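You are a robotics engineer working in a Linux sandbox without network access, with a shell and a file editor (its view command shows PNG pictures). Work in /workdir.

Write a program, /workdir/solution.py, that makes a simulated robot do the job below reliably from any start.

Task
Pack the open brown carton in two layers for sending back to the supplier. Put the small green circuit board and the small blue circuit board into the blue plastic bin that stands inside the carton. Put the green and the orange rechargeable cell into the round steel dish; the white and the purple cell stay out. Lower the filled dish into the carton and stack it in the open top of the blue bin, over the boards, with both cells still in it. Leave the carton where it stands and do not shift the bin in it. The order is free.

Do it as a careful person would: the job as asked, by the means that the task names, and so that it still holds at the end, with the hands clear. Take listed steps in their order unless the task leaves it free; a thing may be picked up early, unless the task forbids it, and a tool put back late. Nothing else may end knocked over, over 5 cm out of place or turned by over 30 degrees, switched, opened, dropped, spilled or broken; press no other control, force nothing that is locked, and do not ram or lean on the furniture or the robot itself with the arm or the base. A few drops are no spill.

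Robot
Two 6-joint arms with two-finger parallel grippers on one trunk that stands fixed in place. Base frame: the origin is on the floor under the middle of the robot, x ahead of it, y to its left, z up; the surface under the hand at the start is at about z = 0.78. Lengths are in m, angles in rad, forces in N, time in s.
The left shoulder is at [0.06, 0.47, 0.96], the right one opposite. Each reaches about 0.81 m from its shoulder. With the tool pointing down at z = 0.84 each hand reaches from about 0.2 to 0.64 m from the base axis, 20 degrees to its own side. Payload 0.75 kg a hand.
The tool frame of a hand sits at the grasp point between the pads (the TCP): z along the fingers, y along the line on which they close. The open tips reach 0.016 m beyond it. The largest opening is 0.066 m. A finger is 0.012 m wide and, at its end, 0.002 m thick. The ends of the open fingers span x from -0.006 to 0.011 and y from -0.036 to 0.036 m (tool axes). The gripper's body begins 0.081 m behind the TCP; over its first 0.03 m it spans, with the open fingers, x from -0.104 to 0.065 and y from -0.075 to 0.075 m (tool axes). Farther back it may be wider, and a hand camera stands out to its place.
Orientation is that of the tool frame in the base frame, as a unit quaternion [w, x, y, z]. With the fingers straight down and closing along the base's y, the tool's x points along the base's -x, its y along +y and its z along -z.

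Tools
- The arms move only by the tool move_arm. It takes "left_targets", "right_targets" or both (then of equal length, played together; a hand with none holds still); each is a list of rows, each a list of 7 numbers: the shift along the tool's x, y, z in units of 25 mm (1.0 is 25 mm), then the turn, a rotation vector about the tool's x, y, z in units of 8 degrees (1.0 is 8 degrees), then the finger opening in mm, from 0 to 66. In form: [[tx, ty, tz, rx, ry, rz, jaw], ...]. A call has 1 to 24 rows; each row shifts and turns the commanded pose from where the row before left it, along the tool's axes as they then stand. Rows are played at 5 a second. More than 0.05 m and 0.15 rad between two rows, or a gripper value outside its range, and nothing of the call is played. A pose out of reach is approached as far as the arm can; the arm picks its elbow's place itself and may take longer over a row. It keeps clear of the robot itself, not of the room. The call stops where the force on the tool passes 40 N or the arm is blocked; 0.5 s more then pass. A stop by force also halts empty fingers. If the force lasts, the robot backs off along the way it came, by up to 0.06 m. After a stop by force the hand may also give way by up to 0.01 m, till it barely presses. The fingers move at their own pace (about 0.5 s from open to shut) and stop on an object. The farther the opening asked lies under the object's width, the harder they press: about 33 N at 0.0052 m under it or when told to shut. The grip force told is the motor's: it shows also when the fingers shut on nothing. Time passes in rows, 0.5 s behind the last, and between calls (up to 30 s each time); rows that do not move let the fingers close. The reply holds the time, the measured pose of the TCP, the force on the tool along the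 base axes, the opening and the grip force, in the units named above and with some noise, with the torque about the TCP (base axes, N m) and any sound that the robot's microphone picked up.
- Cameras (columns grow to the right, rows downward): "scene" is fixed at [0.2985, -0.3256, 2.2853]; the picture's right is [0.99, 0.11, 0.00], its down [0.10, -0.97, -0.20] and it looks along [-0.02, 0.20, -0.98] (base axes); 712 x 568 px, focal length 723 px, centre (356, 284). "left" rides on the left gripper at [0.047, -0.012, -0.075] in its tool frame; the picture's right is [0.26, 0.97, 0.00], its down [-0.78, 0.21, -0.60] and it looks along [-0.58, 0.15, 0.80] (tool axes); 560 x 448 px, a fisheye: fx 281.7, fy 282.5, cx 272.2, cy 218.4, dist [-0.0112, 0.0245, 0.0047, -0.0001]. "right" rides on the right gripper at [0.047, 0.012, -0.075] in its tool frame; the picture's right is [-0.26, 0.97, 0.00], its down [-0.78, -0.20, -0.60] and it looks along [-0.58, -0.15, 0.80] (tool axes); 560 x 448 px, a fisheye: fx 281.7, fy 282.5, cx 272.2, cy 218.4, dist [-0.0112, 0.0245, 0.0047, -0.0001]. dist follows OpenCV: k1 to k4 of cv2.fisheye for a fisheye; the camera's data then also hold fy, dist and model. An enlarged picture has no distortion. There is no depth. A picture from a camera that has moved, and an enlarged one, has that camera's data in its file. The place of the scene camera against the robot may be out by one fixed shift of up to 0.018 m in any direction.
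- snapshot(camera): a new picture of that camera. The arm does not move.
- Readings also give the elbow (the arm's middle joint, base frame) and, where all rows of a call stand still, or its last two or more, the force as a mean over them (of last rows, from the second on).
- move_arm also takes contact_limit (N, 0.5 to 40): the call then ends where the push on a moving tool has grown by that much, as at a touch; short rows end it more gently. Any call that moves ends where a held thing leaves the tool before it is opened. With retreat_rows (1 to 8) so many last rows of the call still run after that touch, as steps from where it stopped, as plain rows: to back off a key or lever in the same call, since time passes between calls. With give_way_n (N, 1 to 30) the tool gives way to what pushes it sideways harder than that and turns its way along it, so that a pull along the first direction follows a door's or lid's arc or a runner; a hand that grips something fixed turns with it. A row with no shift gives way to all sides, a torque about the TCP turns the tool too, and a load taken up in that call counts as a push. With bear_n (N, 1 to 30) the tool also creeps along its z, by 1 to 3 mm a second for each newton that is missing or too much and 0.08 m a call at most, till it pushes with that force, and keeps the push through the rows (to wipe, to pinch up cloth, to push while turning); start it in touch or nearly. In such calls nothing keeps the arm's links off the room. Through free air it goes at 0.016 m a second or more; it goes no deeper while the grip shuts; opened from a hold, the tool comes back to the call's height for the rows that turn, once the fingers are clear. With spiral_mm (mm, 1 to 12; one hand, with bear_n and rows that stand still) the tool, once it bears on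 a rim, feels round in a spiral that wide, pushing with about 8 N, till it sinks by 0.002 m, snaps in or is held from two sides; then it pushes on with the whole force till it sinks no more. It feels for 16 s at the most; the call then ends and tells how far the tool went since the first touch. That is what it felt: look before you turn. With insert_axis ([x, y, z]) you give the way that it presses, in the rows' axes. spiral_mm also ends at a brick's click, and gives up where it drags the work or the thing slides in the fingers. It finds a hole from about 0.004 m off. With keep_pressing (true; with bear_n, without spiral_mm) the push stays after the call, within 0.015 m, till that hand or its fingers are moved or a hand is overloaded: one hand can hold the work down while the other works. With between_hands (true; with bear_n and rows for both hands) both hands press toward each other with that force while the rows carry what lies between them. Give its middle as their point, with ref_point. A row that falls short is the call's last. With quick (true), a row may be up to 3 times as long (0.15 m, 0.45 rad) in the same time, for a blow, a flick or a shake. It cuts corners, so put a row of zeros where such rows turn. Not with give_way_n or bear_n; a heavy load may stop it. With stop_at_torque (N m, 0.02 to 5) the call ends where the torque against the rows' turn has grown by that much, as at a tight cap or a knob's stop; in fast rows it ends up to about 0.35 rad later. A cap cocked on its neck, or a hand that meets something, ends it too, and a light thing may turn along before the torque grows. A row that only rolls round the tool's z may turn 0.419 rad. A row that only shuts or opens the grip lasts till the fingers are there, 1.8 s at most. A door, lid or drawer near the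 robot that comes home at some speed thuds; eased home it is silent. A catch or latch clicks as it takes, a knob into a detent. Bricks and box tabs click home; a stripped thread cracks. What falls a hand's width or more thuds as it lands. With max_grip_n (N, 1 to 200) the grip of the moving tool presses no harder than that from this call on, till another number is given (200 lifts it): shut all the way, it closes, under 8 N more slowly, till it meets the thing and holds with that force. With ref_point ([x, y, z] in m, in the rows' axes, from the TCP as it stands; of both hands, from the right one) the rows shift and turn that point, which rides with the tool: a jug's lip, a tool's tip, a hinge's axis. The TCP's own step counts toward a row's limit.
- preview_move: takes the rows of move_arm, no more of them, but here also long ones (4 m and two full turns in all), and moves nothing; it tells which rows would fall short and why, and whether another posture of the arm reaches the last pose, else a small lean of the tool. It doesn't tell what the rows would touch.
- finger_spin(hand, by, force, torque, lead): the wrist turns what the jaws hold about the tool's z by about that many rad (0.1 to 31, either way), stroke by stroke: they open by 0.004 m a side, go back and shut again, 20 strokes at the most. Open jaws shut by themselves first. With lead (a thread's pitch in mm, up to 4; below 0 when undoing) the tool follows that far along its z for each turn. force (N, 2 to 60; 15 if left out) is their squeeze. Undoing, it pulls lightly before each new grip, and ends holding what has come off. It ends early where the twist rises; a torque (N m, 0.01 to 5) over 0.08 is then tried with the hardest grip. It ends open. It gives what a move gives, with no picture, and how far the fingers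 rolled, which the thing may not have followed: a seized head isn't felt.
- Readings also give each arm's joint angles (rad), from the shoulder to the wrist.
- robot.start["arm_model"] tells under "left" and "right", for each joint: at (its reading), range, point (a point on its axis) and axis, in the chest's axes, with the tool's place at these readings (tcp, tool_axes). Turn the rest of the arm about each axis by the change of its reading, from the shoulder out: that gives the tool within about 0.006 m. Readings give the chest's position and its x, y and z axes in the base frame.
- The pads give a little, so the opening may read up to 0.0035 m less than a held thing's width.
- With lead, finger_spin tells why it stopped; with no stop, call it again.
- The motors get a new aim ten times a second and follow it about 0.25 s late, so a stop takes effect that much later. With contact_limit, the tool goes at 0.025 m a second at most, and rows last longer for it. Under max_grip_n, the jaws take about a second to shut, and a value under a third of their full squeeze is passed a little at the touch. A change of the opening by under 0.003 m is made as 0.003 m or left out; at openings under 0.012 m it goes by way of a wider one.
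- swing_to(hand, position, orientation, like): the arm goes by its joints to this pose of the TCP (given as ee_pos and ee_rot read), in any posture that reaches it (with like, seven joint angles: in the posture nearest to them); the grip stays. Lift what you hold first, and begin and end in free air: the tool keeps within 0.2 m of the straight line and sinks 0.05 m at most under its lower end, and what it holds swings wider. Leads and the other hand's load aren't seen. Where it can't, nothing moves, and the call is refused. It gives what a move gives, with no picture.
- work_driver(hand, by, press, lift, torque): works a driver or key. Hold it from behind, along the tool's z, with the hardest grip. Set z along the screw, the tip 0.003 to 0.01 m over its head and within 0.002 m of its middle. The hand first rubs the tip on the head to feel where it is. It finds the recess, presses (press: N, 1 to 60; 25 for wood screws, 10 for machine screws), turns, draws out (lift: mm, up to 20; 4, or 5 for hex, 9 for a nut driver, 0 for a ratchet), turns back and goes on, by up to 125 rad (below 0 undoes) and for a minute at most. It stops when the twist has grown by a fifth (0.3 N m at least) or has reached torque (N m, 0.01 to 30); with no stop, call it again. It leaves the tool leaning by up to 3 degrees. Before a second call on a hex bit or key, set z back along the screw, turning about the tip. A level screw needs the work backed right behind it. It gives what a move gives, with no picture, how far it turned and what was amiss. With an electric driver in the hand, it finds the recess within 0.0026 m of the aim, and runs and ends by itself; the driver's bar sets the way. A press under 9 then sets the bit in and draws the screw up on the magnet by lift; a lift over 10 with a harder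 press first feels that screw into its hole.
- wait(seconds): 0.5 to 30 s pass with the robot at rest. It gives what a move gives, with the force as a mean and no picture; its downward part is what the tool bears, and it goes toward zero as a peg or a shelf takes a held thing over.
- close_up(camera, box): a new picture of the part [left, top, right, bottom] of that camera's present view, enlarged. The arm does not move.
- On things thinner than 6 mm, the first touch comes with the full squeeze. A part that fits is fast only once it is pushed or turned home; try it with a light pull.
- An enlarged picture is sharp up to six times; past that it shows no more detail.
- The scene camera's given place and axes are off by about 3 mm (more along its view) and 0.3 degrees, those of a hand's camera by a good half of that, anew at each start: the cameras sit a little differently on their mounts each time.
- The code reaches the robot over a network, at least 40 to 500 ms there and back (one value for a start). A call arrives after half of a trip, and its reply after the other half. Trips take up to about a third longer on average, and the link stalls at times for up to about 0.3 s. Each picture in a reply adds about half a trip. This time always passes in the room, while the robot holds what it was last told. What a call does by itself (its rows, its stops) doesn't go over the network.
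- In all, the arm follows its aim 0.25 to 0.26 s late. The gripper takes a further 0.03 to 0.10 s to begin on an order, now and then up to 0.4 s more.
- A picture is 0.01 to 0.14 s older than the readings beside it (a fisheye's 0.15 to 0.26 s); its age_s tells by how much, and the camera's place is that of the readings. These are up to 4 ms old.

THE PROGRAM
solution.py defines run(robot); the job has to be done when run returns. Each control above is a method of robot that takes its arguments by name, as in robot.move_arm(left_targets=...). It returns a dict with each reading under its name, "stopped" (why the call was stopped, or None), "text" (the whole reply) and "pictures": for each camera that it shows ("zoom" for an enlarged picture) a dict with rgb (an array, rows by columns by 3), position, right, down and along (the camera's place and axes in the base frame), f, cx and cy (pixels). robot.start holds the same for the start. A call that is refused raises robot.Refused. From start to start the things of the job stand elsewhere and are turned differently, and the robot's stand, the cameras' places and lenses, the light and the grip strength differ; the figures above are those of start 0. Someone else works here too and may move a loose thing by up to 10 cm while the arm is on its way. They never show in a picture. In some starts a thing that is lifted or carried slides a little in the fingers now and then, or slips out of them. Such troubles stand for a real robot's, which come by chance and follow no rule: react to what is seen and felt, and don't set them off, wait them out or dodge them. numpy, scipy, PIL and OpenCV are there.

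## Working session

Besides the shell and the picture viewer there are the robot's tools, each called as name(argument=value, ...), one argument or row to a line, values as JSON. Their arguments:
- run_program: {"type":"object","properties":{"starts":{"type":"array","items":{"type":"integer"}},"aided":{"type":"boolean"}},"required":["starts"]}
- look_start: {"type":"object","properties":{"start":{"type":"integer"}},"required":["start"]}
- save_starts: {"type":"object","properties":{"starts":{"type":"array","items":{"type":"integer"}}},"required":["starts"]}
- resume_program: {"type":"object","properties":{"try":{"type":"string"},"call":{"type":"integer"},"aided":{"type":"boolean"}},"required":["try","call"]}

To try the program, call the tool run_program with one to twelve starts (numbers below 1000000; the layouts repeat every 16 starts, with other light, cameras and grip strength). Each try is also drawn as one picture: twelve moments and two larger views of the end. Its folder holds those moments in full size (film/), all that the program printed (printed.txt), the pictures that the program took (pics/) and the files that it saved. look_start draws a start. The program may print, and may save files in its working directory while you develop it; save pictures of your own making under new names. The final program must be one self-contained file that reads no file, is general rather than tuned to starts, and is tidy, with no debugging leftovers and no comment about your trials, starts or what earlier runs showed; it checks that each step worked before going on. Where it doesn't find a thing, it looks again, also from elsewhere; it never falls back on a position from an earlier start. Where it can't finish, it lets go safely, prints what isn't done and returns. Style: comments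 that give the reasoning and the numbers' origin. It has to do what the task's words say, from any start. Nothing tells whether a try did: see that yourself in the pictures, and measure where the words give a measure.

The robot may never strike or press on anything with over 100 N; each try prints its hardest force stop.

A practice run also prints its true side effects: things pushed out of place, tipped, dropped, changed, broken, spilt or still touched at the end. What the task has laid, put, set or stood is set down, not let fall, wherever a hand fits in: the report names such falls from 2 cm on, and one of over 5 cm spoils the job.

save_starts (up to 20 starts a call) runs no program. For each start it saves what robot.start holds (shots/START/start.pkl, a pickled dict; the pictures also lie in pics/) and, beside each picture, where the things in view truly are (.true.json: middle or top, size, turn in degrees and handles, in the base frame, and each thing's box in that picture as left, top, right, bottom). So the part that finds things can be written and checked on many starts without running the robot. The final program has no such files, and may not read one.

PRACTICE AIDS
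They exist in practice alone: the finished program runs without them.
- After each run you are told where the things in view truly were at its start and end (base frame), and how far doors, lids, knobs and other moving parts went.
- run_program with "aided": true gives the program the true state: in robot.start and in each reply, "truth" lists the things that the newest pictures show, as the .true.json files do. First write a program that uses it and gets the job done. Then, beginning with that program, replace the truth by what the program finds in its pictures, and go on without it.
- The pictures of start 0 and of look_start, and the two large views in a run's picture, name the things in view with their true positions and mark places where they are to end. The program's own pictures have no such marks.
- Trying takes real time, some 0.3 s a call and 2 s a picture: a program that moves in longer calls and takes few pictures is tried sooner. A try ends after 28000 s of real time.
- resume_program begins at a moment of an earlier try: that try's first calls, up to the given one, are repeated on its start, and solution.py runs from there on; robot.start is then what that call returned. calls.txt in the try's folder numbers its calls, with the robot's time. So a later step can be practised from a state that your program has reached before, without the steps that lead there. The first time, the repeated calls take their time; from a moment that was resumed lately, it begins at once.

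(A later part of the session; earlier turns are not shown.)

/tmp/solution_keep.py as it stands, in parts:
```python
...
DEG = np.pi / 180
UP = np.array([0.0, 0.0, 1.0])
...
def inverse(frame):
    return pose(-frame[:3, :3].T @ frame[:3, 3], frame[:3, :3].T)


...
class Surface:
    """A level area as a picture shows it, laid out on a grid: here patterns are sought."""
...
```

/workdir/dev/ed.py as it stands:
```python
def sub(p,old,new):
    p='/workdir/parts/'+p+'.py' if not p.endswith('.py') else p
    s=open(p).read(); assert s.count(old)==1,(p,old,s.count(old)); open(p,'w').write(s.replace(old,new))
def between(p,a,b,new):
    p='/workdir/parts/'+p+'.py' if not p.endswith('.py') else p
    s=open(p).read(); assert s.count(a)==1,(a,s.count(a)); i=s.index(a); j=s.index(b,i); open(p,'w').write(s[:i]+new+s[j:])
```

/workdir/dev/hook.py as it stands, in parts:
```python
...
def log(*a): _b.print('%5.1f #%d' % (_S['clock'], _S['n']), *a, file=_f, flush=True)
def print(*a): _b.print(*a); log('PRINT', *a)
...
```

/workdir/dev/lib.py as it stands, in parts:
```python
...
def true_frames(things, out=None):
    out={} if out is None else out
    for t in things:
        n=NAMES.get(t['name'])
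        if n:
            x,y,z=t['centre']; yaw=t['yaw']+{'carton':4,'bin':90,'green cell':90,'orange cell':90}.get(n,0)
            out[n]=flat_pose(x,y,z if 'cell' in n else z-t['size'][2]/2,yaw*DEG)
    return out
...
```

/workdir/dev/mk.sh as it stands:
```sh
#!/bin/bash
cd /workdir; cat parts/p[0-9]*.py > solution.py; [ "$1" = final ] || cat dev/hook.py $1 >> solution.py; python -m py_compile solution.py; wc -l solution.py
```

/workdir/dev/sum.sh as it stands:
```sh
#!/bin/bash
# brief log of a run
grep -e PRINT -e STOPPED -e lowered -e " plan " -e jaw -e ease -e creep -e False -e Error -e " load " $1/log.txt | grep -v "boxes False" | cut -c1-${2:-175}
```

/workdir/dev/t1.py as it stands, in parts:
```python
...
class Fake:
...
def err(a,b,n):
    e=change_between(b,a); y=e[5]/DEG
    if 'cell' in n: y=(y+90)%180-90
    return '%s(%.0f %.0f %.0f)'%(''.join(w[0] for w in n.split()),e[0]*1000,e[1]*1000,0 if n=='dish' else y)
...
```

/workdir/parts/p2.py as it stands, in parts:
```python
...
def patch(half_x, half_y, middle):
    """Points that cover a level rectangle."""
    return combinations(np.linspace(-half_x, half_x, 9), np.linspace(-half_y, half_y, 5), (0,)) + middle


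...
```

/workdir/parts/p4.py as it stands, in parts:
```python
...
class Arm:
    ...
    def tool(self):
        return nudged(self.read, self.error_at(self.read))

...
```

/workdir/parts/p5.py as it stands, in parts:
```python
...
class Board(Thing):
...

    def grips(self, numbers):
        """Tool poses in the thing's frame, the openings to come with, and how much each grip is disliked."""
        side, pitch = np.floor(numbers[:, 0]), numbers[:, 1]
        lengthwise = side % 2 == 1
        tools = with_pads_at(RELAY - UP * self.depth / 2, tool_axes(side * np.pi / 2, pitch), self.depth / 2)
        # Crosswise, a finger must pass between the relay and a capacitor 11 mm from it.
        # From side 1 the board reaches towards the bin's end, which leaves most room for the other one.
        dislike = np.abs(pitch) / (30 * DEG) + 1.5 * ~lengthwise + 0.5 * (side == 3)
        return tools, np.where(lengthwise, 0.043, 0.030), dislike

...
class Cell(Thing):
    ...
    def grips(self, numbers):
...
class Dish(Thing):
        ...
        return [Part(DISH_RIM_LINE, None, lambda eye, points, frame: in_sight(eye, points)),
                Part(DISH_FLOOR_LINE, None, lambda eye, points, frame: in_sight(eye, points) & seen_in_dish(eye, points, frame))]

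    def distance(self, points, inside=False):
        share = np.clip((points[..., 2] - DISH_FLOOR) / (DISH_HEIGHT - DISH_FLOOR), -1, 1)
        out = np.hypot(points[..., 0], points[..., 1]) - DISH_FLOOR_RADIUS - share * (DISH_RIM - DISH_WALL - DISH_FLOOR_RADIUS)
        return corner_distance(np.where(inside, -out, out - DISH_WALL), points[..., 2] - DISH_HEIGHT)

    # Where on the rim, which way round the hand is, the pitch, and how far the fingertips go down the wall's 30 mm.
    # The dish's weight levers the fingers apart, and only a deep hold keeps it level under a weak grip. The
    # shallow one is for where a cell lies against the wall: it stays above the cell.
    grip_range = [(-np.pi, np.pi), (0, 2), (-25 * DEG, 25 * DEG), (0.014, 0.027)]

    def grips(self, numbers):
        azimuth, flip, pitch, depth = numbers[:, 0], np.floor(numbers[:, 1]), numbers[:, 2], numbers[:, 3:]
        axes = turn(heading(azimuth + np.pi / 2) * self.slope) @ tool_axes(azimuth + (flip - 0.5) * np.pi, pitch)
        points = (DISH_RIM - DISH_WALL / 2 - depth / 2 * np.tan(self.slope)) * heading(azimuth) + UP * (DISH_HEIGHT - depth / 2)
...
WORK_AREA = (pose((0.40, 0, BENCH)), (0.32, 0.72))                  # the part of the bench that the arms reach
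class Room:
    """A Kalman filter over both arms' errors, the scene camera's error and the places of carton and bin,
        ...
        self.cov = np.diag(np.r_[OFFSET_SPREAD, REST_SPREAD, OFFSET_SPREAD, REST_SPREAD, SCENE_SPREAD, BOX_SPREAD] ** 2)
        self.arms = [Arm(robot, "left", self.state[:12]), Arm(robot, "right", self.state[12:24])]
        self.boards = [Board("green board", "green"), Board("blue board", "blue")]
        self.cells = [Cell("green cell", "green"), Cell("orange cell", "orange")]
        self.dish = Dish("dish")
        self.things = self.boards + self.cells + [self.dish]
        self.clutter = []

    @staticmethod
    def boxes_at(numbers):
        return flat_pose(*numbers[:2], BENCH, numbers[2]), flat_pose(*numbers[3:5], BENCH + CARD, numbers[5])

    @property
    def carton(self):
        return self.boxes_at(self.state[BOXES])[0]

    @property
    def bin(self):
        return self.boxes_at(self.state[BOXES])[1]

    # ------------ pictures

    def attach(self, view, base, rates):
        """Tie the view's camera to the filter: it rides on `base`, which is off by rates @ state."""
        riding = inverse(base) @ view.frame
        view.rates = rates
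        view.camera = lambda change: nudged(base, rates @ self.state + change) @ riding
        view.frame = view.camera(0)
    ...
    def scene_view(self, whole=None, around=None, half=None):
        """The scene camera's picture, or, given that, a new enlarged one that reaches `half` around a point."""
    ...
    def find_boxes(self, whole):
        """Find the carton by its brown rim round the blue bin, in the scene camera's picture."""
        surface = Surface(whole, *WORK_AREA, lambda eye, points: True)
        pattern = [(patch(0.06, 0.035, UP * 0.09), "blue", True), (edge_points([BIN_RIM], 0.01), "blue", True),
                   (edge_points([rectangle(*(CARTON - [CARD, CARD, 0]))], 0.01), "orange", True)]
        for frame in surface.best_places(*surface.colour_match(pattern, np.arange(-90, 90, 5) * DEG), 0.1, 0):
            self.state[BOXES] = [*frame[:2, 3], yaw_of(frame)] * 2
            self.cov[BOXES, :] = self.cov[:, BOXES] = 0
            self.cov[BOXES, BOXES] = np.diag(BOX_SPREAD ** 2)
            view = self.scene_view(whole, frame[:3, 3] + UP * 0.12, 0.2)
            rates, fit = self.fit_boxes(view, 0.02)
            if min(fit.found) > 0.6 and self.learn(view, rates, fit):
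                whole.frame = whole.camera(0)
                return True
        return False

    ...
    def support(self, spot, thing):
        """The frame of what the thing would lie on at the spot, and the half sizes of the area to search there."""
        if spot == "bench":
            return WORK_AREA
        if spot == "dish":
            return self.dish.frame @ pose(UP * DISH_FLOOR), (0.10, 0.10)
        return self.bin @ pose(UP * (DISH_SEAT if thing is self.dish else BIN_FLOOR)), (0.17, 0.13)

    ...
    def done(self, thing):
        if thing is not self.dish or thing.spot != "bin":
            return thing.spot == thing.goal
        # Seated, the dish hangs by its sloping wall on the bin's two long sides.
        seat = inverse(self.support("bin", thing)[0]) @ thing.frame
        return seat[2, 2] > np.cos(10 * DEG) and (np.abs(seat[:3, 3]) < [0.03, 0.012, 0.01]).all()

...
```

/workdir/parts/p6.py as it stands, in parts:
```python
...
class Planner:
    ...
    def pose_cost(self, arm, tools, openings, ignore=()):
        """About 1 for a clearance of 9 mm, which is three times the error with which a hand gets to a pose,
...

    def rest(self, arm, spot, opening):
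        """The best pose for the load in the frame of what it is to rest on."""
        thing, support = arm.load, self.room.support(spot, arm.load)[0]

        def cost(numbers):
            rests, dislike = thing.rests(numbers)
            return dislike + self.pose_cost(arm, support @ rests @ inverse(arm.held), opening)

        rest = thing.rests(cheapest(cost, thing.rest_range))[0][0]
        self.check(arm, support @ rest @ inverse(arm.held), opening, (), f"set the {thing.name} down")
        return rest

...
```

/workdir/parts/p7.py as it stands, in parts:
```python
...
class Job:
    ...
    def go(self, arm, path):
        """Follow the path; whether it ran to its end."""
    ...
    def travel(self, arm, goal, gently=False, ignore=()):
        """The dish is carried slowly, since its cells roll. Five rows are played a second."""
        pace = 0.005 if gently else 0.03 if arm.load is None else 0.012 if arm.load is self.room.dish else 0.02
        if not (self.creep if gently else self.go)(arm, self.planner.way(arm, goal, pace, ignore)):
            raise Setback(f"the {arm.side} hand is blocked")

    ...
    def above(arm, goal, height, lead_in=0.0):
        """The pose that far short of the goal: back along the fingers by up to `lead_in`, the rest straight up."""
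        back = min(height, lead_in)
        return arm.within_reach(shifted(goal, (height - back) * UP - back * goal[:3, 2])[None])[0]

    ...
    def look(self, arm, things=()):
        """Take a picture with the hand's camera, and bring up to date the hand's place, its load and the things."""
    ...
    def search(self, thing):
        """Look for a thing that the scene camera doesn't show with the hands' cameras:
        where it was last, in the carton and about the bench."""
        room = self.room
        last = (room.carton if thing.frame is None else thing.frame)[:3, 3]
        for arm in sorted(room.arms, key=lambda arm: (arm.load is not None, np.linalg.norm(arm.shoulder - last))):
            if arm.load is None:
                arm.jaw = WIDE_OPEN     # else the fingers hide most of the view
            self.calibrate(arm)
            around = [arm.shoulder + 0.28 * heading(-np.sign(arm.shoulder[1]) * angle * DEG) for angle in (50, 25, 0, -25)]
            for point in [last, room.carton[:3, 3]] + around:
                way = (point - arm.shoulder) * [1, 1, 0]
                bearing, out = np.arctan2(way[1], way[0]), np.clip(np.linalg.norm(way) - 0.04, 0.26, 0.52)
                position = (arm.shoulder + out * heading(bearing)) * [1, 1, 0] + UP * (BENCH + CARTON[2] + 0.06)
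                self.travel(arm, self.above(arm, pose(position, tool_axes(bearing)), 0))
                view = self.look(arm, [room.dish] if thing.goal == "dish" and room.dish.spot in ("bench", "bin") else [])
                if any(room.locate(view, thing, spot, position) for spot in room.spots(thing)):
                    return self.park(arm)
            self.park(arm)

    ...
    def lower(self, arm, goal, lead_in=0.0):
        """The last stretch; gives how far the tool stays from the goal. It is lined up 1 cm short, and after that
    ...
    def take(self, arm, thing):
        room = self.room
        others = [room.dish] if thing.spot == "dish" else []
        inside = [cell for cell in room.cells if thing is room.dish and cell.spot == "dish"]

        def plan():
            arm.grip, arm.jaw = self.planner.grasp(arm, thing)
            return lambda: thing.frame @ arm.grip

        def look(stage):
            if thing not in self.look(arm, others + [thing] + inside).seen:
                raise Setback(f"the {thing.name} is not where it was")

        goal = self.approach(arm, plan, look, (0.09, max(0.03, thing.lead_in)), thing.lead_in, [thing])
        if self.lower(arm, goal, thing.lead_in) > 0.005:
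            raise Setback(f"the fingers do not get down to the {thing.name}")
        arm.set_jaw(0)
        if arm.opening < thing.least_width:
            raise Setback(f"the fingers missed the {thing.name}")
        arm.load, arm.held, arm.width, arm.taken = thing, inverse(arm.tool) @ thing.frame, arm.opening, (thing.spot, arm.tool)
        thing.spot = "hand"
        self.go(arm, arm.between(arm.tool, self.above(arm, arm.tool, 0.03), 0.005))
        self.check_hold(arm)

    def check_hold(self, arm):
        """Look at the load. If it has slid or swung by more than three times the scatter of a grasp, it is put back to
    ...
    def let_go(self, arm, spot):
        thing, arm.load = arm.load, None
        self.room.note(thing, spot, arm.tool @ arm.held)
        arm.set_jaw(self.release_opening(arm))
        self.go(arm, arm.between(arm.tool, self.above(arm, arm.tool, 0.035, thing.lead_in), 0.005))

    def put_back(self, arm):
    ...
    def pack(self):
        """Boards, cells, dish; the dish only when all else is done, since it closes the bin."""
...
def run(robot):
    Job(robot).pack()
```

View /tmp/m0.png

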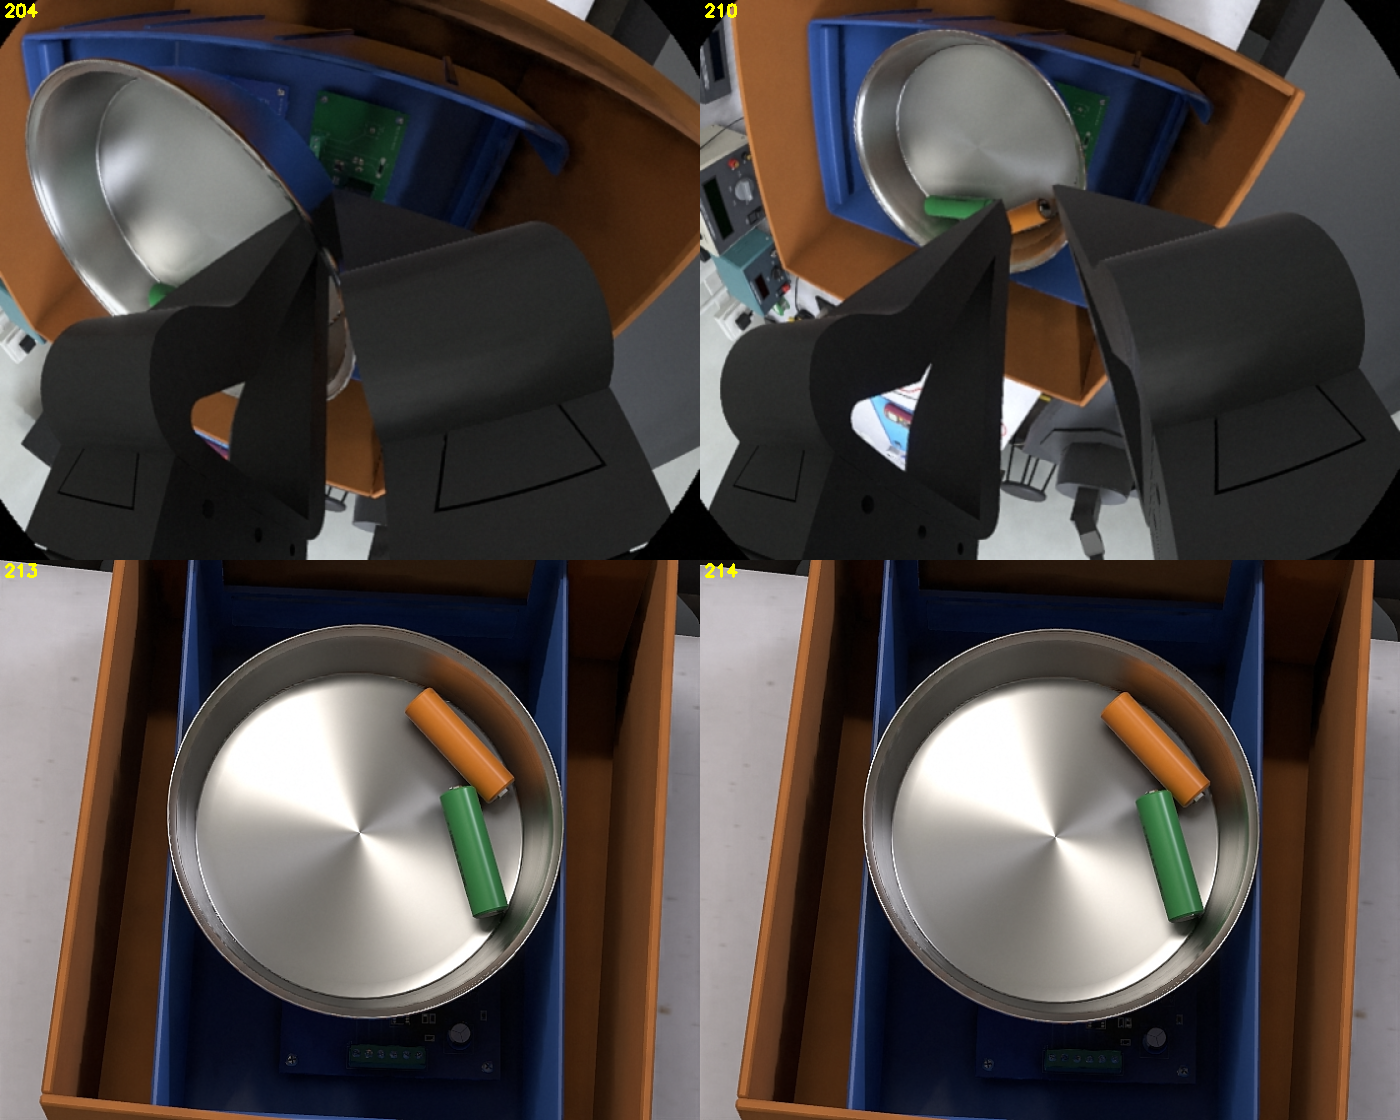

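```bash
cd /workdir && python - <<'E'
exec(open('dev/ed.py').read())
between('p5',"    # Where on the rim, which way round","    def grips(self, numbers):\n        azimuth",'''    @property
    def grip_range(self):
        """Where on the rim, which way round the hand is, the pitch, and how far the fingertips go down the wall's 30 mm.
        The dish's weight levers the fingers apart, and only a deep hold is safe under a weak grip. The shallow one stays
        above a cell that lies against the wall, and in the bin it keeps the hand's rail above the carton's rim."""
        return [(-np.pi, np.pi), (0, 2), (-25 * DEG, 25 * DEG), (0.014, 0.014 if self.spot == "bin" else 0.027)]

''')
sub('p5','''        # Seated, the dish hangs by its sloping wall on the bin's two long sides.
        seat = inverse(self.support("bin", thing)[0]) @ thing.frame
        return seat[2, 2] > np.cos(10 * DEG) and (np.abs(seat[:3, 3]) < [0.03, 0.012, 0.01]).all()''',
'''        # Seated, the dish hangs by its sloping wall on the bin's two long sides, and keeps any tilt that it is left with.
        # The hand gets it level to about 3 degrees; with each go a degree more is accepted, so that there is an end to it.
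        seat = inverse(self.support("bin", thing)[0]) @ thing.frame
        return seat[2, 2] > np.cos((3 + max(thing.tries, 1)) * DEG) and (np.abs(seat[:3, 3]) < [0.03, 0.012, 0.01]).all()''')
sub('p6','''    def rest(self, arm, spot, opening):
        """The best pose for the load in the frame of what it is to rest on."""''','''    def rest(self, arm, spot, opening, within=np.inf):
        """The best pose for the load in the frame of what it is to rest on; the hand is to go little farther than `within`."""''')
sub('p6','''            return dislike + self.pose_cost(arm, support @ rests @ inverse(arm.held), opening)
''','''            tools = support @ rests @ inverse(arm.held)
            return dislike + self.pose_cost(arm, tools, opening) + np.linalg.norm(tools[:, :3, 3] - tcp, axis=1) / within
''')
sub('p6','''        thing, support = arm.load, self.room.support(spot, arm.load)[0]
''','''        thing, support, tcp = arm.load, self.room.support(spot, arm.load)[0], arm.tool[:3, 3]
''')
sub('p7','''        thing.spot = "hand"
        self.go(arm, arm.between(arm.tool, self.above(arm, arm.tool, 0.03), 0.005))
        self.check_hold(arm)
''','''        thing.spot = "hand"

    def lift(self, arm, height, lead_in=0.0):
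        self.go(arm, arm.between(arm.tool, self.above(arm, arm.tool, height, lead_in), 0.005))
''')
sub('p7','''        self.go(arm, arm.between(arm.tool, self.above(arm, arm.tool, 0.035, thing.lead_in), 0.005))
''','''        self.lift(arm, 0.035, thing.lead_in)
''')
sub('p7','''    @staticmethod
    def release_opening''','''    def level(self, arm):
        """With the deep hold, the dish has to go into the bin tilted, or the hand's rail would meet the carton's rim.
        So it is taken again by the top of its wall and set level. It is lifted no more than frees it: a slip does no harm."""
        room = self.room
        self.take(arm, room.dish)
        try:
            self.lift(arm, 0.01)
            self.look(arm)
            rest = self.planner.rest(arm, "bin", self.release_opening(arm), within=0.02)
            goal = room.support("bin", room.dish)[0] @ rest @ inverse(arm.held)
            self.travel(arm, self.above(arm, goal, 0.01), gently=True)
            self.lower(arm, goal)
        finally:
            if arm.load is not None:
                self.let_go(arm, "bin")

    @staticmethod
    def release_opening''')
sub('p7','''        if arm.load is None:
            self.take(arm, thing)
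        self.leave''','''        if thing is room.dish and thing.spot == "bin":
            return self.level(arm)
        if arm.load is None:
            self.take(arm, thing)
            self.lift(arm, 0.03)
            self.check_hold(arm)
        self.leave''')
E
cat > dev/x_level.py <<'E'
def _run(robot):
    job = Job(robot); room = job.room
    room.find_boxes(room.scene_view())
    for b in room.boards: b.spot, b.frame = 'bin', room.bin
    room.dish.tries = 1
    job.pack()
E
dev/mk.sh dev/x_level.py; tail -5 runs/024_start7/calls.txt; tail -3 runs/024_start40/calls.txt; tail -3 runs/024_start51/calls.txt
```

```text
1651 solution.py
270 388.9 s close_up
271 389.2 s close_up
272 390.4 s close_up
273 390.7 s close_up
274 391.1 s close_up
246 355.1 s close_up
247 355.6 s close_up
248 356.0 s close_up
224 314.9 s close_up
225 315.3 s close_up
226 315.6 s close_up
```

resume_program(
  try="024_start7",
  call=274,
  aided=true,
)

```text
start 7: the program ran to its end; ended at 397 s after 10 calls; force stops 0; side effects: none; picture: runs/025_start7/film.png
truly, at the start (base frame, m): green relay board middle [0.291, 0.317, 0.791], turned -152.0 degrees; repair bin middle [0.34, 0.049, 0.846], turned -86.0 degrees; burnt blue relay board middle [0.428, 0.307, 0.791], turned 2.0 degrees; green rechargeable cell middle [0.443, -0.242, 0.787], turned 97.0 degrees; screw dish top [0.295, -0.283, 0.794], turned 55.0 degrees; orange rechargeable cell middle [0.334, -0.141, 0.787], turned 57.0 degrees; steel parts dish middle [0.295, -0.283, 0.801], turned 55.0 degrees; open carton middle [0.34, 0.05, 0.87], turned -3.0 degrees; large blue capacitor middle [0.53, 0.22, 0.822], turned -90.0 degrees; yellow capacitor discharger middle [0.541, 0.135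, 0.788], turned -90.0 degrees; power transistor middle [0.507, 0.07, 0.782], turned -90.0 degrees; power transistor middle [0.537, 0.07, 0.782], turned -90.0 degrees; power transistor middle [0.567, 0.07, 0.782], turned -90.0 degrees; fresh carbon filter cassette middle [0.55, -0.02, 0.787], turned -90.0 degrees; test fan rotor middle [0.65, 0.155, 0.793], turned to 0.0 degrees (shut 0.0, open 360.0)
truly, at the end (base frame, m): green relay board middle [0.289, 0.032, 0.799], turned -85.0 degrees; repair bin middle [0.34, 0.049, 0.846], turned -86.0 degrees; burnt blue relay board middle [0.392, 0.066, 0.799], turned 95.0 degrees; green rechargeable cell middle [0.385, 0.049, 0.889], turned 12.0 degrees; screw dish top [0.334, 0.046, 0.889], turned 125.0 degrees; orange rechargeable cell middle [0.368, 0.044, 0.892], turned -9.0 degrees; steel parts dish middle [0.335, 0.047, 0.896], turned 125.0 degrees; red probe lead middle [0.337, 0.734, 0.787]; black probe lead middle [0.36, 0.761, 0.79]; flux brush middle [0.495, -0.403, 0.784], turned -90.0 degrees; soldering iron stand middle [0.575, 0.54, 0.808], turned -90.0 degrees
truly, parts that move: test fan rotor turns from 0 (shut) to 360 (open) degrees: 0 at the start, 0 to 0 on the way, 0 at the end; preheater dial turns from 0 (shut) to 140 (open) degrees: 0 at the start, 0 to 0 on the way, 0 at the end
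Setback: the carton is not to be seen
Setback: the carton is not to be seen
Setback: the carton is not to be seen
Setback: the carton is not to be seen
Not done: the green cell is not in its place in the dish.
Not done: the orange cell is not in its place in the dish.
Not done: the dish is not in its place in the bin.
```

resume_program(
  try="024_start51",
  call=226,
  aided=true,
)

```text
start 51: the program ran to its end; ended at 321 s after 10 calls; force stops 0; side effects: none; picture: runs/026_start51/film.png
truly, at the start (base frame, m): green relay board middle [0.257, 0.336, 0.791], turned 67.0 degrees; repair bin middle [0.34, -0.001, 0.846], turned -86.0 degrees; burnt blue relay board middle [0.326, 0.234, 0.791], turned -8.0 degrees; green rechargeable cell middle [0.425, -0.183, 0.787], turned -83.0 degrees; screw dish top [0.261, -0.229, 0.794], turned 4.0 degrees; orange rechargeable cell middle [0.433, -0.407, 0.787], turned 155.0 degrees; steel parts dish middle [0.261, -0.229, 0.801], turned 4.0 degrees; open carton middle [0.34, 0.0, 0.87], turned -3.0 degrees; large blue capacitor middle [0.53, 0.17, 0.822], turned -90.0 degrees; fresh carbon filter cassette middle [0.55, -0.07, 0.787], turned -90.0 degrees; power transistor middle [0.506, 0.02, 0.782], turned -90.0 degrees; yellow capacitor discharger middle [0.541, 0.085, 0.788], turned -90.0 degrees; white rechargeable cell middle [0.58, -0.29, 0.787], turned -90.0 degrees; power transistor middle [0.536, 0.02, 0.782], turned -90.0 degrees; purple rechargeable cell middle [0.58, -0.33, 0.787], turned -90.0 degrees
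truly, at the end (base frame, m): repair bin middle [0.34, -0.001, 0.846], turned -86.0 degrees; burnt blue relay board middle [0.381, 0.016, 0.799], turned 95.0 degrees; green rechargeable cell middle [0.341, 0.04, 0.894], turned 95.0 degrees; screw dish top [0.337, -0.004, 0.89], turned -163.0 degrees; orange rechargeable cell middle [0.301, 0.031, 0.897], turned 137.0 degrees; steel parts dish middle [0.338, -0.003, 0.897], turned -163.0 degrees; red probe lead middle [0.337, 0.684, 0.787]; black probe lead middle [0.36, 0.711, 0.79]; flux brush middle [0.495, -0.453, 0.784], turned -90.0 degrees; long-nose pliers middle [0.324, 0.891, 0.786], turned -90.0 degrees; soldering iron stand middle [0.575, 0.49, 0.808], turned -90.0 degrees; red test probe middle [0.569, 0.695, 0.785], turned -90.0 degrees
truly, parts that move: multimeter dial turns from 0 (shut) to 120 (open) degrees: 0 at the start, 0 to 0 on the way, 0 at the end; test fan rotor turns from 0 (shut) to 360 (open) degrees: 0 at the start, 0 to 0 on the way, 0 at the end; preheater dial turns from 0 (shut) to 140 (open) degrees: 0 at the start, 0 to 0 on the way, 0 at the end
Setback: the carton is not to be seen
Setback: the carton is not to be seen
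Setback: the carton is not to be seen
Setback: the carton is not to be seen
Not done: the green cell is not in its place in the dish.
Not done: the orange cell is not in its place in the dish.
Not done: the dish is not in its place in the bin.
```

```bash
cd /workdir && python - <<'E'
exec(open('dev/ed.py').read())
sub('p5','(patch(0.06, 0.035, UP * 0.09), "blue", True)','(patch(0.10, 0.06, UP * 0.11), "blue", True)')
E
cat > dev/regb.py <<'E'
exec(open('/workdir/dev/t1.py').read().split("if __name__")[0])
import multiprocessing as mp
def one(run):
    L=pickle.load(open(run+'/log.pkl','rb')); dec=lambda p: dict(p,rgb=cv2.imdecode(p['rgb'],1))
    S=dict(L[0][2]); S['pictures']={c:dec(p) for c,p in S['pictures'].items()}; T={}
    for l in L[:12]: true_frames(l[2].get('truth') or [],T)
    sc=[l[2]['pictures']['scene'] for l in L if l[0]=='snapshot' and l[1]['camera']=='scene']; out=[run[-11:]]
    for p in (sc[0],sc[-1]):
        R=Fake(S); room=Room(R); R.pic={'scene':dec(p)}; whole=room.scene_view()
        surface = Surface(whole, *WORK_AREA, lambda eye, points: True)
        ok=room.find_boxes(whole); out+=[ok,err(room.carton,T['carton'],'carton'),err(room.bin,T['bin'],'bin')]
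    return out
if __name__=='__main__':
    cv2.setNumThreads(1)
    with mp.Pool() as p:
        for o in p.map(one,[r for a in sys.argv[1:] for r in sorted(glob.glob('/workdir/runs/%s*'%a))]): print(*o)
E
python dev/regb.py 017 018 023 024; dev/mk.sh dev/x_level.py
```

```text
/017_start1 True c(-3 -18 -0) b(-3 -18 -0) True c(-2 -18 -0) b(-3 -18 -0)
017_start11 True c(15 -1 -0) b(15 -1 -0) True c(15 -2 0) b(15 -2 -0)
017_start15 True c(6 3 -0) b(7 3 -0) True c(6 3 -0) b(7 3 -0)
/017_start7 True c(-3 2 0) b(-2 1 0) True c(-0 0 0) b(0 -0 -0)
/017_start8 True c(19 -11 -0) b(18 -12 -0) True c(15 -11 -0) b(13 -12 -0)
/017_start9 True c(8 -8 -0) b(5 -8 -0) True c(9 -8 -0) b(10 -9 -0)
018_start10 True c(-8 9 -0) b(-8 10 -0) True c(-8 7 -0) b(-8 8 -0)
018_start12 True c(11 6 0) b(11 5 0) True c(12 4 0) b(12 4 0)
018_start14 True c(7 -6 0) b(27 -5 -0) True c(7 -6 -0) b(27 -5 -0)
018_start18 True c(-7 8 -0) b(-7 8 0) True c(-7 8 -0) b(-8 8 -0)
018_start21 True c(10 1 -0) b(10 -0 -0) True c(10 2 -0) b(10 1 -0)
018_start29 True c(11 -10 0) b(12 -10 -0) True c(12 -10 0) b(12 -10 -0)
023_start14 True c(7 -6 0) b(27 -5 -0) True c(-0 -5 0) b(5 -5 -0)
023_start19 True c(-7 -0 0) b(-7 -1 0) True c(-6 0 0) b(-6 -1 0)
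023_start22 True c(-9 6 -0) b(-8 6 -0) True c(-9 6 -0) b(-8 6 -0)
023_start30 True c(-25 1 -0) b(-26 2 -1) True c(-25 2 -0) b(-26 2 -1)
023_start35 True c(-4 4 -0) b(-7 4 -0) True c(25 146 -12) b(22 145 -12)
023_start46 True c(-8 3 -0) b(-9 2 -0) True c(-7 3 -0) b(-8 3 -0)
024_start14 True c(7 -6 0) b(27 -5 -0) True c(8 -6 0) b(27 -6 -0)
024_start35 True c(-4 4 -0) b(-7 4 -0) True c(1 1 -0) b(2 1 -0)
024_start40 True c(-9 -2 -1) b(-13 -3 -1) True c(-6 -2 -1) b(-5 -2 -1)
024_start51 True c(-0 -12 -0) b(22 -11 -0) True c(1 -12 -0) b(25 -11 -0)
024_start57 True c(5 2 0) b(5 1 0) True c(5 2 0) b(5 1 0)
/024_start7 True c(-3 2 0) b(-2 1 0) True c(-0 1 0) b(1 -1 0)
1651 solution.py
```

```bash
cd /workdir && for r in 024_start14 024_start51 024_start40; do echo $r; grep boxes runs/$r/log.txt | awk 'NR<=8 || NR%8==0' | cut -c1-140; done
```

```text
024_start14
 18.2 #11   boxes True ['134:0.90'] [345.2  -2.4   1.  344.4  -3.7   3.9]
 20.6 #13   boxes True ['139:0.94'] [342.4  -2.2   1.1 342.3  -3.4   4. ]
 23.9 #15   boxes True ['189:0.95'] [343.4   0.6   1.1 343.2  -0.6   4. ]
 38.3 #24   boxes False ['2:1.00'] [343.4   0.6   1.1 343.2  -0.6   4. ]
 43.6 #28   boxes False ['0:0.00'] [343.1   0.8   1.1 342.9  -0.4   4. ]
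 59.2 #37   boxes False ['17:1.00'] [343.1   0.8   1.1 342.9  -0.4   4. ]
 64.6 #41   boxes False ['7:1.00'] [343.4   0.8   1.1 343.2  -0.4   4. ]
 71.9 #46   boxes False ['8:1.00'] [343.6   0.8   1.1 343.4  -0.4   4. ]
139.2 #87   boxes True ['47:1.00'] [344.8   0.3   1.  344.5  -1.    4. ]
216.5 #138   boxes True ['25:1.00'] [344.7   0.1   1.  344.4  -1.2   4. ]
281.1 #180   boxes True ['65:1.00'] [343.5  -0.9   0.9 343.2  -2.3   3.8]
340.4 #221   boxes False ['0:0.00'] [342.8  -1.3   0.8 342.6  -2.7   3.7]
393.7 #256   boxes True ['54:0.98'] [342.3  -1.4   0.7 342.1  -2.8   3.7]
024_start51
 17.4 #11   boxes True ['136:0.92'] [345.3  -0.7   0.8 344.5  -2.1   3.8]
 19.6 #13   boxes True ['143:0.94'] [344.3  -0.7   0.9 344.4  -1.9   3.8]
 22.7 #15   boxes True ['189:0.92'] [345.1   1.2   0.9 345.   -0.    3.8]
 36.0 #24   boxes False ['3:0.00'] [345.1   1.2   0.9 345.   -0.    3.8]
 42.0 #29   boxes False ['2:0.00'] [345.3   1.1   0.9 345.2  -0.1   3.8]
 50.0 #35   boxes False ['3:0.00'] [345.5   1.2   0.9 345.4  -0.    3.8]
 53.0 #37   boxes False ['16:1.00'] [345.5   1.2   0.9 345.4  -0.    3.8]
 58.0 #39   boxes True ['84:0.99'] [345.3   1.5   0.8 345.1   0.2   3.8]
123.5 #81   boxes True ['98:0.94'] [345.5   1.1   0.8 345.4  -0.2   3.9]
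185.3 #126   boxes False ['13:1.00'] [346.3   1.8   0.9 346.2   0.5   3.9]
234.3 #163   boxes False ['14:1.00'] [346.2   2.2   0.8 346.1   0.9   3.9]
296.9 #204   boxes True ['74:0.97'] [346.1   2.6   0.7 346.    1.3   3.8]
024_start40
 18.9 #11   boxes True ['136:0.93'] [332.3  -2.9   0.4 331.5  -4.3   3.5]
 21.3 #13   boxes True ['147:0.94'] [331.5  -2.4   0.5 331.6  -3.7   3.5]
 24.8 #15   boxes True ['191:0.95'] [331.5  -2.2   0.5 331.4  -3.4   3.5]
 41.2 #24   boxes True ['24:0.96'] [331.3  -1.6   0.5 331.1  -2.8   3.5]
 46.7 #28   boxes False ['13:0.77'] [331.6  -1.    0.5 331.4  -2.2   3.5]
 54.3 #33   boxes False ['4:1.00'] [332.   -0.5   0.5 331.9  -1.8   3.5]
 57.5 #35   boxes False ['17:1.00'] [332.   -0.5   0.5 331.9  -1.8   3.5]
 65.7 #38   boxes True ['79:1.00'] [331.6  -0.4   0.5 331.5  -1.6   3.6]
139.5 #85   boxes True ['61:0.93'] [331.1  -0.8   0.5 331.   -2.1   3.6]
216.2 #142   boxes False ['11:1.00'] [336.4   2.    1.  336.2   0.7   4.1]
273.7 #185   boxes False ['13:0.92'] [338.7   3.6   1.2 338.5   2.3   4.3]
336.3 #230   boxes True ['36:0.94'] [339.    3.9   1.2 338.8   2.6   4.3]
```

resume_program(
  try="024_start7",
  call=274,
  aided=true,
)

```text
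start 7: the program ran to its end; ended at 466 s after 97 calls; force stops 0; side effects: none; picture: runs/027_start7/film.png
truly, at the start (base frame, m): green relay board middle [0.291, 0.317, 0.791], turned -152.0 degrees; repair bin middle [0.34, 0.049, 0.846], turned -86.0 degrees; burnt blue relay board middle [0.428, 0.307, 0.791], turned 2.0 degrees; green rechargeable cell middle [0.443, -0.242, 0.787], turned 97.0 degrees; screw dish top [0.295, -0.283, 0.794], turned 55.0 degrees; orange rechargeable cell middle [0.334, -0.141, 0.787], turned 57.0 degrees; steel parts dish middle [0.295, -0.283, 0.801], turned 55.0 degrees; open carton middle [0.34, 0.05, 0.87], turned -3.0 degrees; large blue capacitor middle [0.53, 0.22, 0.822], turned -90.0 degrees; yellow capacitor discharger middle [0.541, 0.135, 0.788], turned -90.0 degrees; power transistor middle [0.507, 0.07, 0.782], turned -90.0 degrees; power transistor middle [0.537, 0.07, 0.782], turned -90.0 degrees; power transistor middle [0.567, 0.07, 0.782], turned -90.0 degrees; fresh carbon filter cassette middle [0.55, -0.02, 0.787], turned -90.0 degrees; test fan rotor middle [0.65, 0.155, 0.793], turned to 0.0 degrees (shut 0.0, open 360.0)
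truly, at the end (base frame, m): green relay board middle [0.289, 0.032, 0.799], turned -85.0 degrees; repair bin middle [0.34, 0.049, 0.846], turned -86.0 degrees; burnt blue relay board middle [0.392, 0.066, 0.799], turned 95.0 degrees; green rechargeable cell middle [0.396, 0.049, 0.894], turned 7.0 degrees; screw dish top [0.345, 0.048, 0.889], turned 123.0 degrees; orange rechargeable cell middle [0.381, 0.043, 0.895], turned -5.0 degrees; steel parts dish middle [0.345, 0.048, 0.896], turned 123.0 degrees; red probe lead middle [0.337, 0.734, 0.787]; black probe lead middle [0.36, 0.761, 0.79]; flux brush middle [0.495, -0.403, 0.784], turned -90.0 degrees; soldering iron stand middle [0.575, 0.54, 0.808], turned -90.0 degrees; soldering iron middle [0.586, 0.54, 0.823], turned -90.0 degrees
truly, parts that move: test fan rotor turns from 0 (shut) to 360 (open) degrees: 0 at the start, 0 to 0 on the way, 0 at the end
```

```bash
cd /workdir && sed -n '/plan take/,$p' runs/027_start7/log.txt | grep -v boxes | cut -c1-220
```

```text
421.5 #59 plan take the dish [280.9   2.6 931.5] yaw 126 tilt 12.5 open 26 clear [ 9.9 46.3] strain -0.27
433.5 #61 look left [ 277.7   -5.2 1006.5] yaw 126 tilt 13.2 open 25.9 off [-0.6  0.2 -0.3  2.3  1.4  0.2] False
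433.5 #61   locate dish bin True ['129:0.92'] [334.1  48.7 875.7] yaw 4 tilt 8.5 true [335.  47. 896.] yaw 125.0 tilt 9 z [0.862, 0.93]
433.5 #61   locate green cell dish True ['22:0.18', '12:0.58', '13:0.62', '19:0.63', '19:0.63', '19:0.63'] [392.   54.1 888.7] yaw -93 tilt 8.5 true [385.  49. 889.] yaw 12.0 tilt 111 z [0.878, 0.9]
433.5 #61   locate orange cell dish True ['21:1.00'] [371.5  47.9 891.9] yaw -94 tilt 8.5 true [368.  44. 892.] yaw -9.0 tilt 140 z [0.88, 0.904]
438.2 #64 creep [2.1 0.6 2.8]
438.2 #65 look left [278.6   0.2 964. ] yaw 127 tilt 12.5 open 25.9 off [-0.   0.1 -0.2  2.2  1.3  0.6] False
438.2 #65   locate dish bin True ['128:0.97'] [336.4  49.5 875.5] yaw 4 tilt 8.7 true [335.  47. 896.] yaw 125.0 tilt 9 z [0.862, 0.93]
438.2 #65   locate green cell dish False ['6:0.17', '7:0.43', '13:0.46', '13:0.46', '13:0.46']  true [385.  49. 889.] yaw 12.0 tilt 111 z [0.878, 0.9]
438.2 #65   locate orange cell dish True ['14:1.00'] [374.8  49.4 891.6] yaw -95 tilt 8.7 true [368.  44. 892.] yaw -9.0 tilt 140 z [0.88, 0.904]
441.3 #67 creep [3.1 1.6]
442.7 #68 creep [1.]
442.7 #68 lowered [ 0.8 -0.1 -0.5] [10.0, -26.5, 2.1]
444.3 #69 jaw 0 0.0024
445.7 #71 look left [286.5   5.7 932.5] yaw 126 tilt 12.5 open 2.4 off [ 0.3  0.  -0.2  2.2  1.2  0.8] []
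445.7 #71   load True ['116:0.96'] held [ 4.7 54.2 65.4] [336.5  50.6 880.4] yaw 5 tilt 7.8 true [334.  46. 901.] yaw 126.0 tilt 8 z [0.869, 0.934]
445.7 #71 plan set the dish down [291.6   8.2 924.1] yaw 124 tilt 17.5 open 13 clear [10.2 34.9] strain -0.32
448.8 #73 creep [2.2 1.1]
450.0 #74 creep [1.1]
451.3 #75 creep [2.5]
451.3 #75 lowered [ 1.7  0.9 -1.6] [-1.1, 2.6, 1.4]
452.9 #76 jaw 0.013399999999999999 0.0134
460.0 #80   locate dish bin True ['316:0.96'] [349.   51.3 876.9] yaw 4 tilt 3.6 true [345.  48. 896.] yaw 123.0 tilt 3 z [0.871, 0.922]
460.0 #81   locate green cell dish True ['52:0.29', '52:0.35', '51:0.41', '46:0.41', '52:0.71', '52:0.75'] [400.7  53.7 895.2] yaw -90 tilt 3.6 true [396.  49. 894.] yaw 7.0 tilt 108 z [0.884, 0.903]
460.0 #82   locate orange cell dish True ['52:0.88'] [386.   48.3 896.2] yaw -91 tilt 3.6 true [381.  43. 895.] yaw -5.0 tilt 118 z [0.884, 0.905]
460.0 #83   locate green board bin False ['24:0.04', '37:0.05', '46:0.09']  true [289.  32. 799.] yaw -85.0 tilt 0 z [0.788, 0.81]
460.0 #84   locate green board bin False ['24:0.04', '58:0.09', '13:0.85']  true [289.  32. 799.] yaw -85.0 tilt 0 z [0.788, 0.81]
460.0 #85   locate green board bin False ['24:0.00', '35:0.03', '42:0.12']  true [289.  32. 799.] yaw -85.0 tilt 0 z [0.788, 0.81]
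460.0 #86   locate green board bench False ['76:0.00', '106:0.00', '83:0.05']  true [289.  32. 799.] yaw -85.0 tilt 0 z [0.788, 0.81]
460.0 #87   locate green board bench False ['76:0.00', '106:0.00', '80:0.07']  true [289.  32. 799.] yaw -85.0 tilt 0 z [0.788, 0.81]
460.0 #88   locate green board bench False ['76:0.00', '83:0.05', '67:0.39']  true [289.  32. 799.] yaw -85.0 tilt 0 z [0.788, 0.81]
460.0 #89   locate blue board bin False ['17:0.29', '21:0.33', '19:0.58']  true [392.  66. 799.] yaw 95.0 tilt 0 z [0.788, 0.81]
460.0 #90   locate blue board bin False ['23:0.26', '21:0.29', '24:0.29']  true [392.  66. 799.] yaw 95.0 tilt 0 z [0.788, 0.81]
460.0 #91   locate blue board bin False ['23:0.22', '20:0.30', '27:0.30']  true [392.  66. 799.] yaw 95.0 tilt 0 z [0.788, 0.81]
460.0 #92   locate blue board bench False ['103:0.10', '90:0.12', '111:0.22']  true [392.  66. 799.] yaw 95.0 tilt 0 z [0.788, 0.81]
460.0 #93   locate blue board bench False ['103:0.10', '91:0.10', '111:0.21']  true [392.  66. 799.] yaw 95.0 tilt 0 z [0.788, 0.81]
460.0 #94   locate blue board bench False ['103:0.11', '90:0.13', '111:0.22']  true [392.  66. 799.] yaw 95.0 tilt 0 z [0.788, 0.81]
```

```bash
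cd /workdir && dev/sum.sh runs/024_start7 215 | sed -n '/take the dish/,$p' | grep -v creep | head -40; echo; dev/sum.sh runs/024_start14 215 | sed -n '/take the blue/,/take the green cell/p' | grep -v -e creep -e "locate" | head -50
```

```text
257.7 #183 plan take the dish [ 325.1 -426.   810.7] yaw -180 tilt 21.1 open 26 clear [36.6 10.5] strain -0.28
272.3 #192 lowered [-0.1 -0.4 -0.3] [1.5, -1.5, 7.4]
273.8 #193 jaw 0 0.0025
276.0 #195   load True ['98:0.66', '91:0.78', '98:0.67', '97:0.47', '80:0.24', '96:0.66', '88:0.80', '85:0.78', '116:0.36', '80:0.60', '128:0.36', '39:0.10', '181:0.22', '85:0.78', '97:0.67', '75:0.21', '129:0.28', 
280.6 #197   load True ['87:0.78', '86:0.77', '88:0.77', '96:0.57', '98:0.57', '97:0.65', '81:0.67', '81:0.73', '86:0.79', '84:0.49', '87:0.75', '38:0.18', '150:0.21', '81:0.75', '89:0.75', '80:0.59', '85:0.76', '86
280.6 #197 plan set the dish down [288.3   5.4 917.7] yaw 134 tilt 14.8 open 14 clear [ 7.6 37. ] strain -0.61
290.3 #200   load True ['84:0.57', '90:0.66', '94:0.43', '96:0.49', '89:0.38', '84:0.44', '83:0.53', '79:0.47', '92:0.54', '75:0.37', '132:0.25', '38:0.18', '177:0.16', '82:0.56', '101:0.43', '77:0.39', '125:0.32', 
299.6 #207   load True ['92:0.41', '92:0.43', '91:0.41', '104:0.37', '84:0.44', '84:0.67', '93:0.46', '81:0.52', '110:0.32', '76:0.33', '125:0.28', '37:0.22', '173:0.12', '85:0.53', '114:0.36', '75:0.29', '121:0.27'
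299.6 #207 PRINT Setback: the right hand has no room or reach to set the dish down
315.8 #215   load True ['75:0.33', '85:0.47', '85:0.46', '79:0.68', '78:0.69', '102:0.24', '93:0.34', '78:0.37', '118:0.34', '70:0.19', '119:0.25', '105:0.27', '184:0.17', '76:0.41', '85:0.44', '74:0.47', '129:0.25'
326.2 #219 lowered [ 3.  -0.2  1.7] [-5.5, -10.1, 25.9]
327.8 #220 jaw 0.0156 0.0161
330.0 #221 PRINT Setback: the dish does not hang in the hand as it should
332.9 #228 plan take the dish [ 270.8 -309.1  810.8] yaw -124 tilt 21.0 open 26 clear [60.7 13. ] strain -0.22
343.5 #234   locate green cell dish False ['28:0.46', '28:0.50', '28:0.50']  true [ 338. -399.  801.] yaw 103.0 tilt 71 z [0.792, 0.81]
347.9 #237 lowered [ 0.1 -0.1 -0.1] [-1.2, 1.9, 7.3]
349.4 #238 jaw 0 0.0025
351.6 #240   load True ['109:0.91'] held [  0.  -54.4  53. ] [ 330.  -349.   808.8] yaw 1 tilt 1.5 true [ 325. -349.  830.] yaw 55.0 tilt 1 z [0.807, 0.854]
356.0 #242   load True ['109:0.94'] held [ -0.2 -54.5  52.7] [ 328.5 -348.2 1003.9] yaw 2 tilt 0.8 true [ 323. -347. 1025.] yaw 55.0 tilt 1 z [1.002, 1.048]
356.0 #242 plan set the dish down [282.7  10.5 917.8] yaw -55 tilt 14.5 open 14 clear [ 8.5 31.4] strain -0.59
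363.4 #245   load True ['109:0.81', '109:0.81', '108:0.56', '107:0.44', '104:0.36', '120:0.50', '107:0.69', '100:0.45', '108:0.50', '68:0.31', '108:0.39', '25:0.32', '111:0.31', '109:0.82', '110:0.41', '66:0.39', '1
371.5 #251   load True ['109:0.88', '111:0.87', '108:0.57', '107:0.45', '100:0.33', '121:0.60', '108:0.80', '109:0.90', '109:0.58', '66:0.27', '108:0.36', '99:0.13', '113:0.23', '109:0.88', '118:0.31', '104:0.58', '
374.6 #253 lowered [-0.8  0.6  0.8] [1.6, 0.7, 2.6]
376.2 #254 jaw 0.0135 0.0134
384.8 #263   locate green board bin False ['23:0.00', '6:0.00', '41:0.05']  true [289.  32. 799.] yaw -85.0 tilt 0 z [0.788, 0.81]
384.8 #264   locate green board bin False ['26:0.00', '5:0.00', '27:0.04']  true [289.  32. 799.] yaw -85.0 tilt 0 z [0.788, 0.81]
384.8 #265   locate green board bin False ['27:0.00', '5:0.00', '47:0.11']  true [289.  32. 799.] yaw -85.0 tilt 0 z [0.788, 0.81]
384.8 #266   locate green board bench False ['76:0.00', '96:0.06', '84:0.14']  true [289.  32. 799.] yaw -85.0 tilt 0 z [0.788, 0.81]
384.8 #267   locate green board bench False ['76:0.00', '96:0.06', '84:0.14']  true [289.  32. 799.] yaw -85.0 tilt 0 z [0.788, 0.81]
384.8 #268   locate green board bench False ['76:0.00', '97:0.07', '84:0.14']  true [289.  32. 799.] yaw -85.0 tilt 0 z [0.788, 0.81]
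384.8 #269   locate blue board bin False ['21:0.33', '24:0.33', '11:0.73']  true [392.  66. 799.] yaw 95.0 tilt 0 z [0.788, 0.81]
384.8 #270   locate blue board bin False ['34:0.15', '23:0.35', '13:0.69']  true [392.  66. 799.] yaw 95.0 tilt 0 z [0.788, 0.81]
384.8 #271   locate blue board bin False ['18:0.06', '23:0.35', '13:0.69']  true [392.  66. 799.] yaw 95.0 tilt 0 z [0.788, 0.81]
384.8 #272   locate blue board bench False ['113:0.07', '103:0.12', '112:0.22']  true [392.  66. 799.] yaw 95.0 tilt 0 z [0.788, 0.81]
384.8 #273   locate blue board bench False ['112:0.08', '103:0.10', '111:0.22']  true [392.  66. 799.] yaw 95.0 tilt 0 z [0.788, 0.81]
384.8 #274   locate blue board bench False ['102:0.11', '88:0.12', '111:0.23']  true [392.  66. 799.] yaw 95.0 tilt 0 z [0.788, 0.81]

116.5 #76 plan take the blue board [400.8 203.4 805.7] yaw -67 tilt 3.7 open 43 clear [31.9 51.5] strain -0.15
135.4 #84 lowered [-0.9 -0.9 -0.5] [3.4, -1.0, 5.9]
137.0 #85 jaw 0 0.0251
139.2 #87   load True ['104:0.90'] held [13.8 22.4 26.7] [387.2 177.7 810.1] yaw 23 tilt 1.7 true [382. 177. 822.] yaw 23.0 tilt 0 z [0.811, 0.833]
141.6 #88 STOPPED stopped in row 5 (left hand): the held thing left the tool; the commanded pose is now the measured one
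141.6 #88 PRINT Setback: the blue board slipped out of the fingers
143.3 #89 jaw 0.011 0.0109
147.2 #96 plan take the blue board [362.6 245.1 805.9] yaw 141 tilt 0.1 open 43 clear [47.3 74. ] strain -0.43
166.4 #105 lowered [0.6 0.6 0.2] [2.3, -0.1, 4.4]
168.0 #106 jaw 0 0.0251
170.4 #108   load True ['66:0.94'] held [ -8.1 -22.2  25.8] [355.8 222.6 810. ] yaw 51 tilt 1.0 true [351. 222. 821.] yaw 51.0 tilt 0 z [0.81, 0.832]
173.5 #110   load False ['67:0.31', '68:0.41', '65:0.37', '66:0.36', '64:0.52', '71:0.35', '61:0.31', '66:0.30', '69:0.32', '65:0.32', '68:0.32', '73:0.32', '68:0.21', '67:0.31', '66:0.36', '66:0.32', '66:0.30', '75
183.4 #116 ease
183.4 #116 lowered [ 2.9 -2.3  4.3] [-9.5, 5.6, 19.4]
185.1 #117 jaw 0.0361 0.036
187.5 #118 PRINT Setback: the blue board does not hang in the hand as it should
191.2 #125 plan take the blue board [366.2 243.7 805.9] yaw 142 tilt 0.1 open 43 clear [46.4 68.9] strain -0.45
209.5 #133 lowered [ 0.6 -0.2 -0.1] [2.5, -1.2, 6.1]
211.1 #134 jaw 0 0.0251
213.4 #136   load True ['68:0.94'] held [ -7.5 -22.   25.7] [358.4 220.3 810.3] yaw 51 tilt 0.9 true [354. 220. 821.] yaw 51.0 tilt 0 z [0.81, 0.832]
216.5 #138   load True ['68:0.90', '68:0.90', '66:0.70', '61:0.61', '58:0.71', '76:0.28', '63:0.56', '67:0.70', '69:0.83', '65:0.68', '71:0.68', '62:0.48', '67:0.49', '65:0.68', '68:0.90', '65:0.68', '64:0.72', '66:
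216.5 #138 plan set the blue board down [369.4  13.  821. ] yaw -131 tilt 8.9 open 36 clear [ 4.4 33. ] strain -0.08
222.0 #140   load True ['68:0.88', '68:0.88', '64:0.62', '60:0.60', '58:0.67', '74:0.31', '63:0.49', '67:0.76', '71:0.73', '64:0.62', '68:0.38', '64:0.42', '67:0.33', '66:0.61', '67:0.78', '65:0.60', '63:0.70', '67:
232.5 #147   load True ['68:0.87', '67:0.88', '64:0.61', '62:0.58', '60:0.67', '75:0.35', '62:0.55', '68:0.87', '68:0.87', '68:0.66', '65:0.35', '61:0.43', '72:0.28', '67:0.61', '67:0.76', '65:0.66', '65:0.77', '70:
239.2 #152   load True ['68:0.82', '67:0.73', '63:0.63', '61:0.31', '61:0.48', '69:0.55', '62:0.55', '67:0.73', '67:0.84', '69:0.61', '69:0.68', '88:0.19', '69:0.25', '68:0.63', '65:0.65', '65:0.66', '63:0.67', '68:
243.0 #154 lowered [-0.   1.  -0.9] [0.1, -2.3, 4.5]
244.6 #155 jaw 0.0361 0.036
262.6 #167 look right [ 231.  -190.7 1033.5] yaw -121 tilt 1.6 open 66.0 off [0. 0. 0. 0. 0. 0.] False
265.0 #169 look right [ 155.2  -63.2 1039.3] yaw -161 tilt 14.3 open 66.0 off [-0.9  0.3 -0.1  1.4 -0.3 -0.1] False
268.3 #171 look right [ 369.8 -178.9 1039.7] yaw -82 tilt 9.2 open 66.0 off [-1.2  0.3 -0.2  1.5 -0.1 -0.5] False
272.2 #178 plan take the green cell [ 423.1 -170.   796.9] yaw 76 tilt 14.1 open 34 clear [14.6 35.9] strain -0.34
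```

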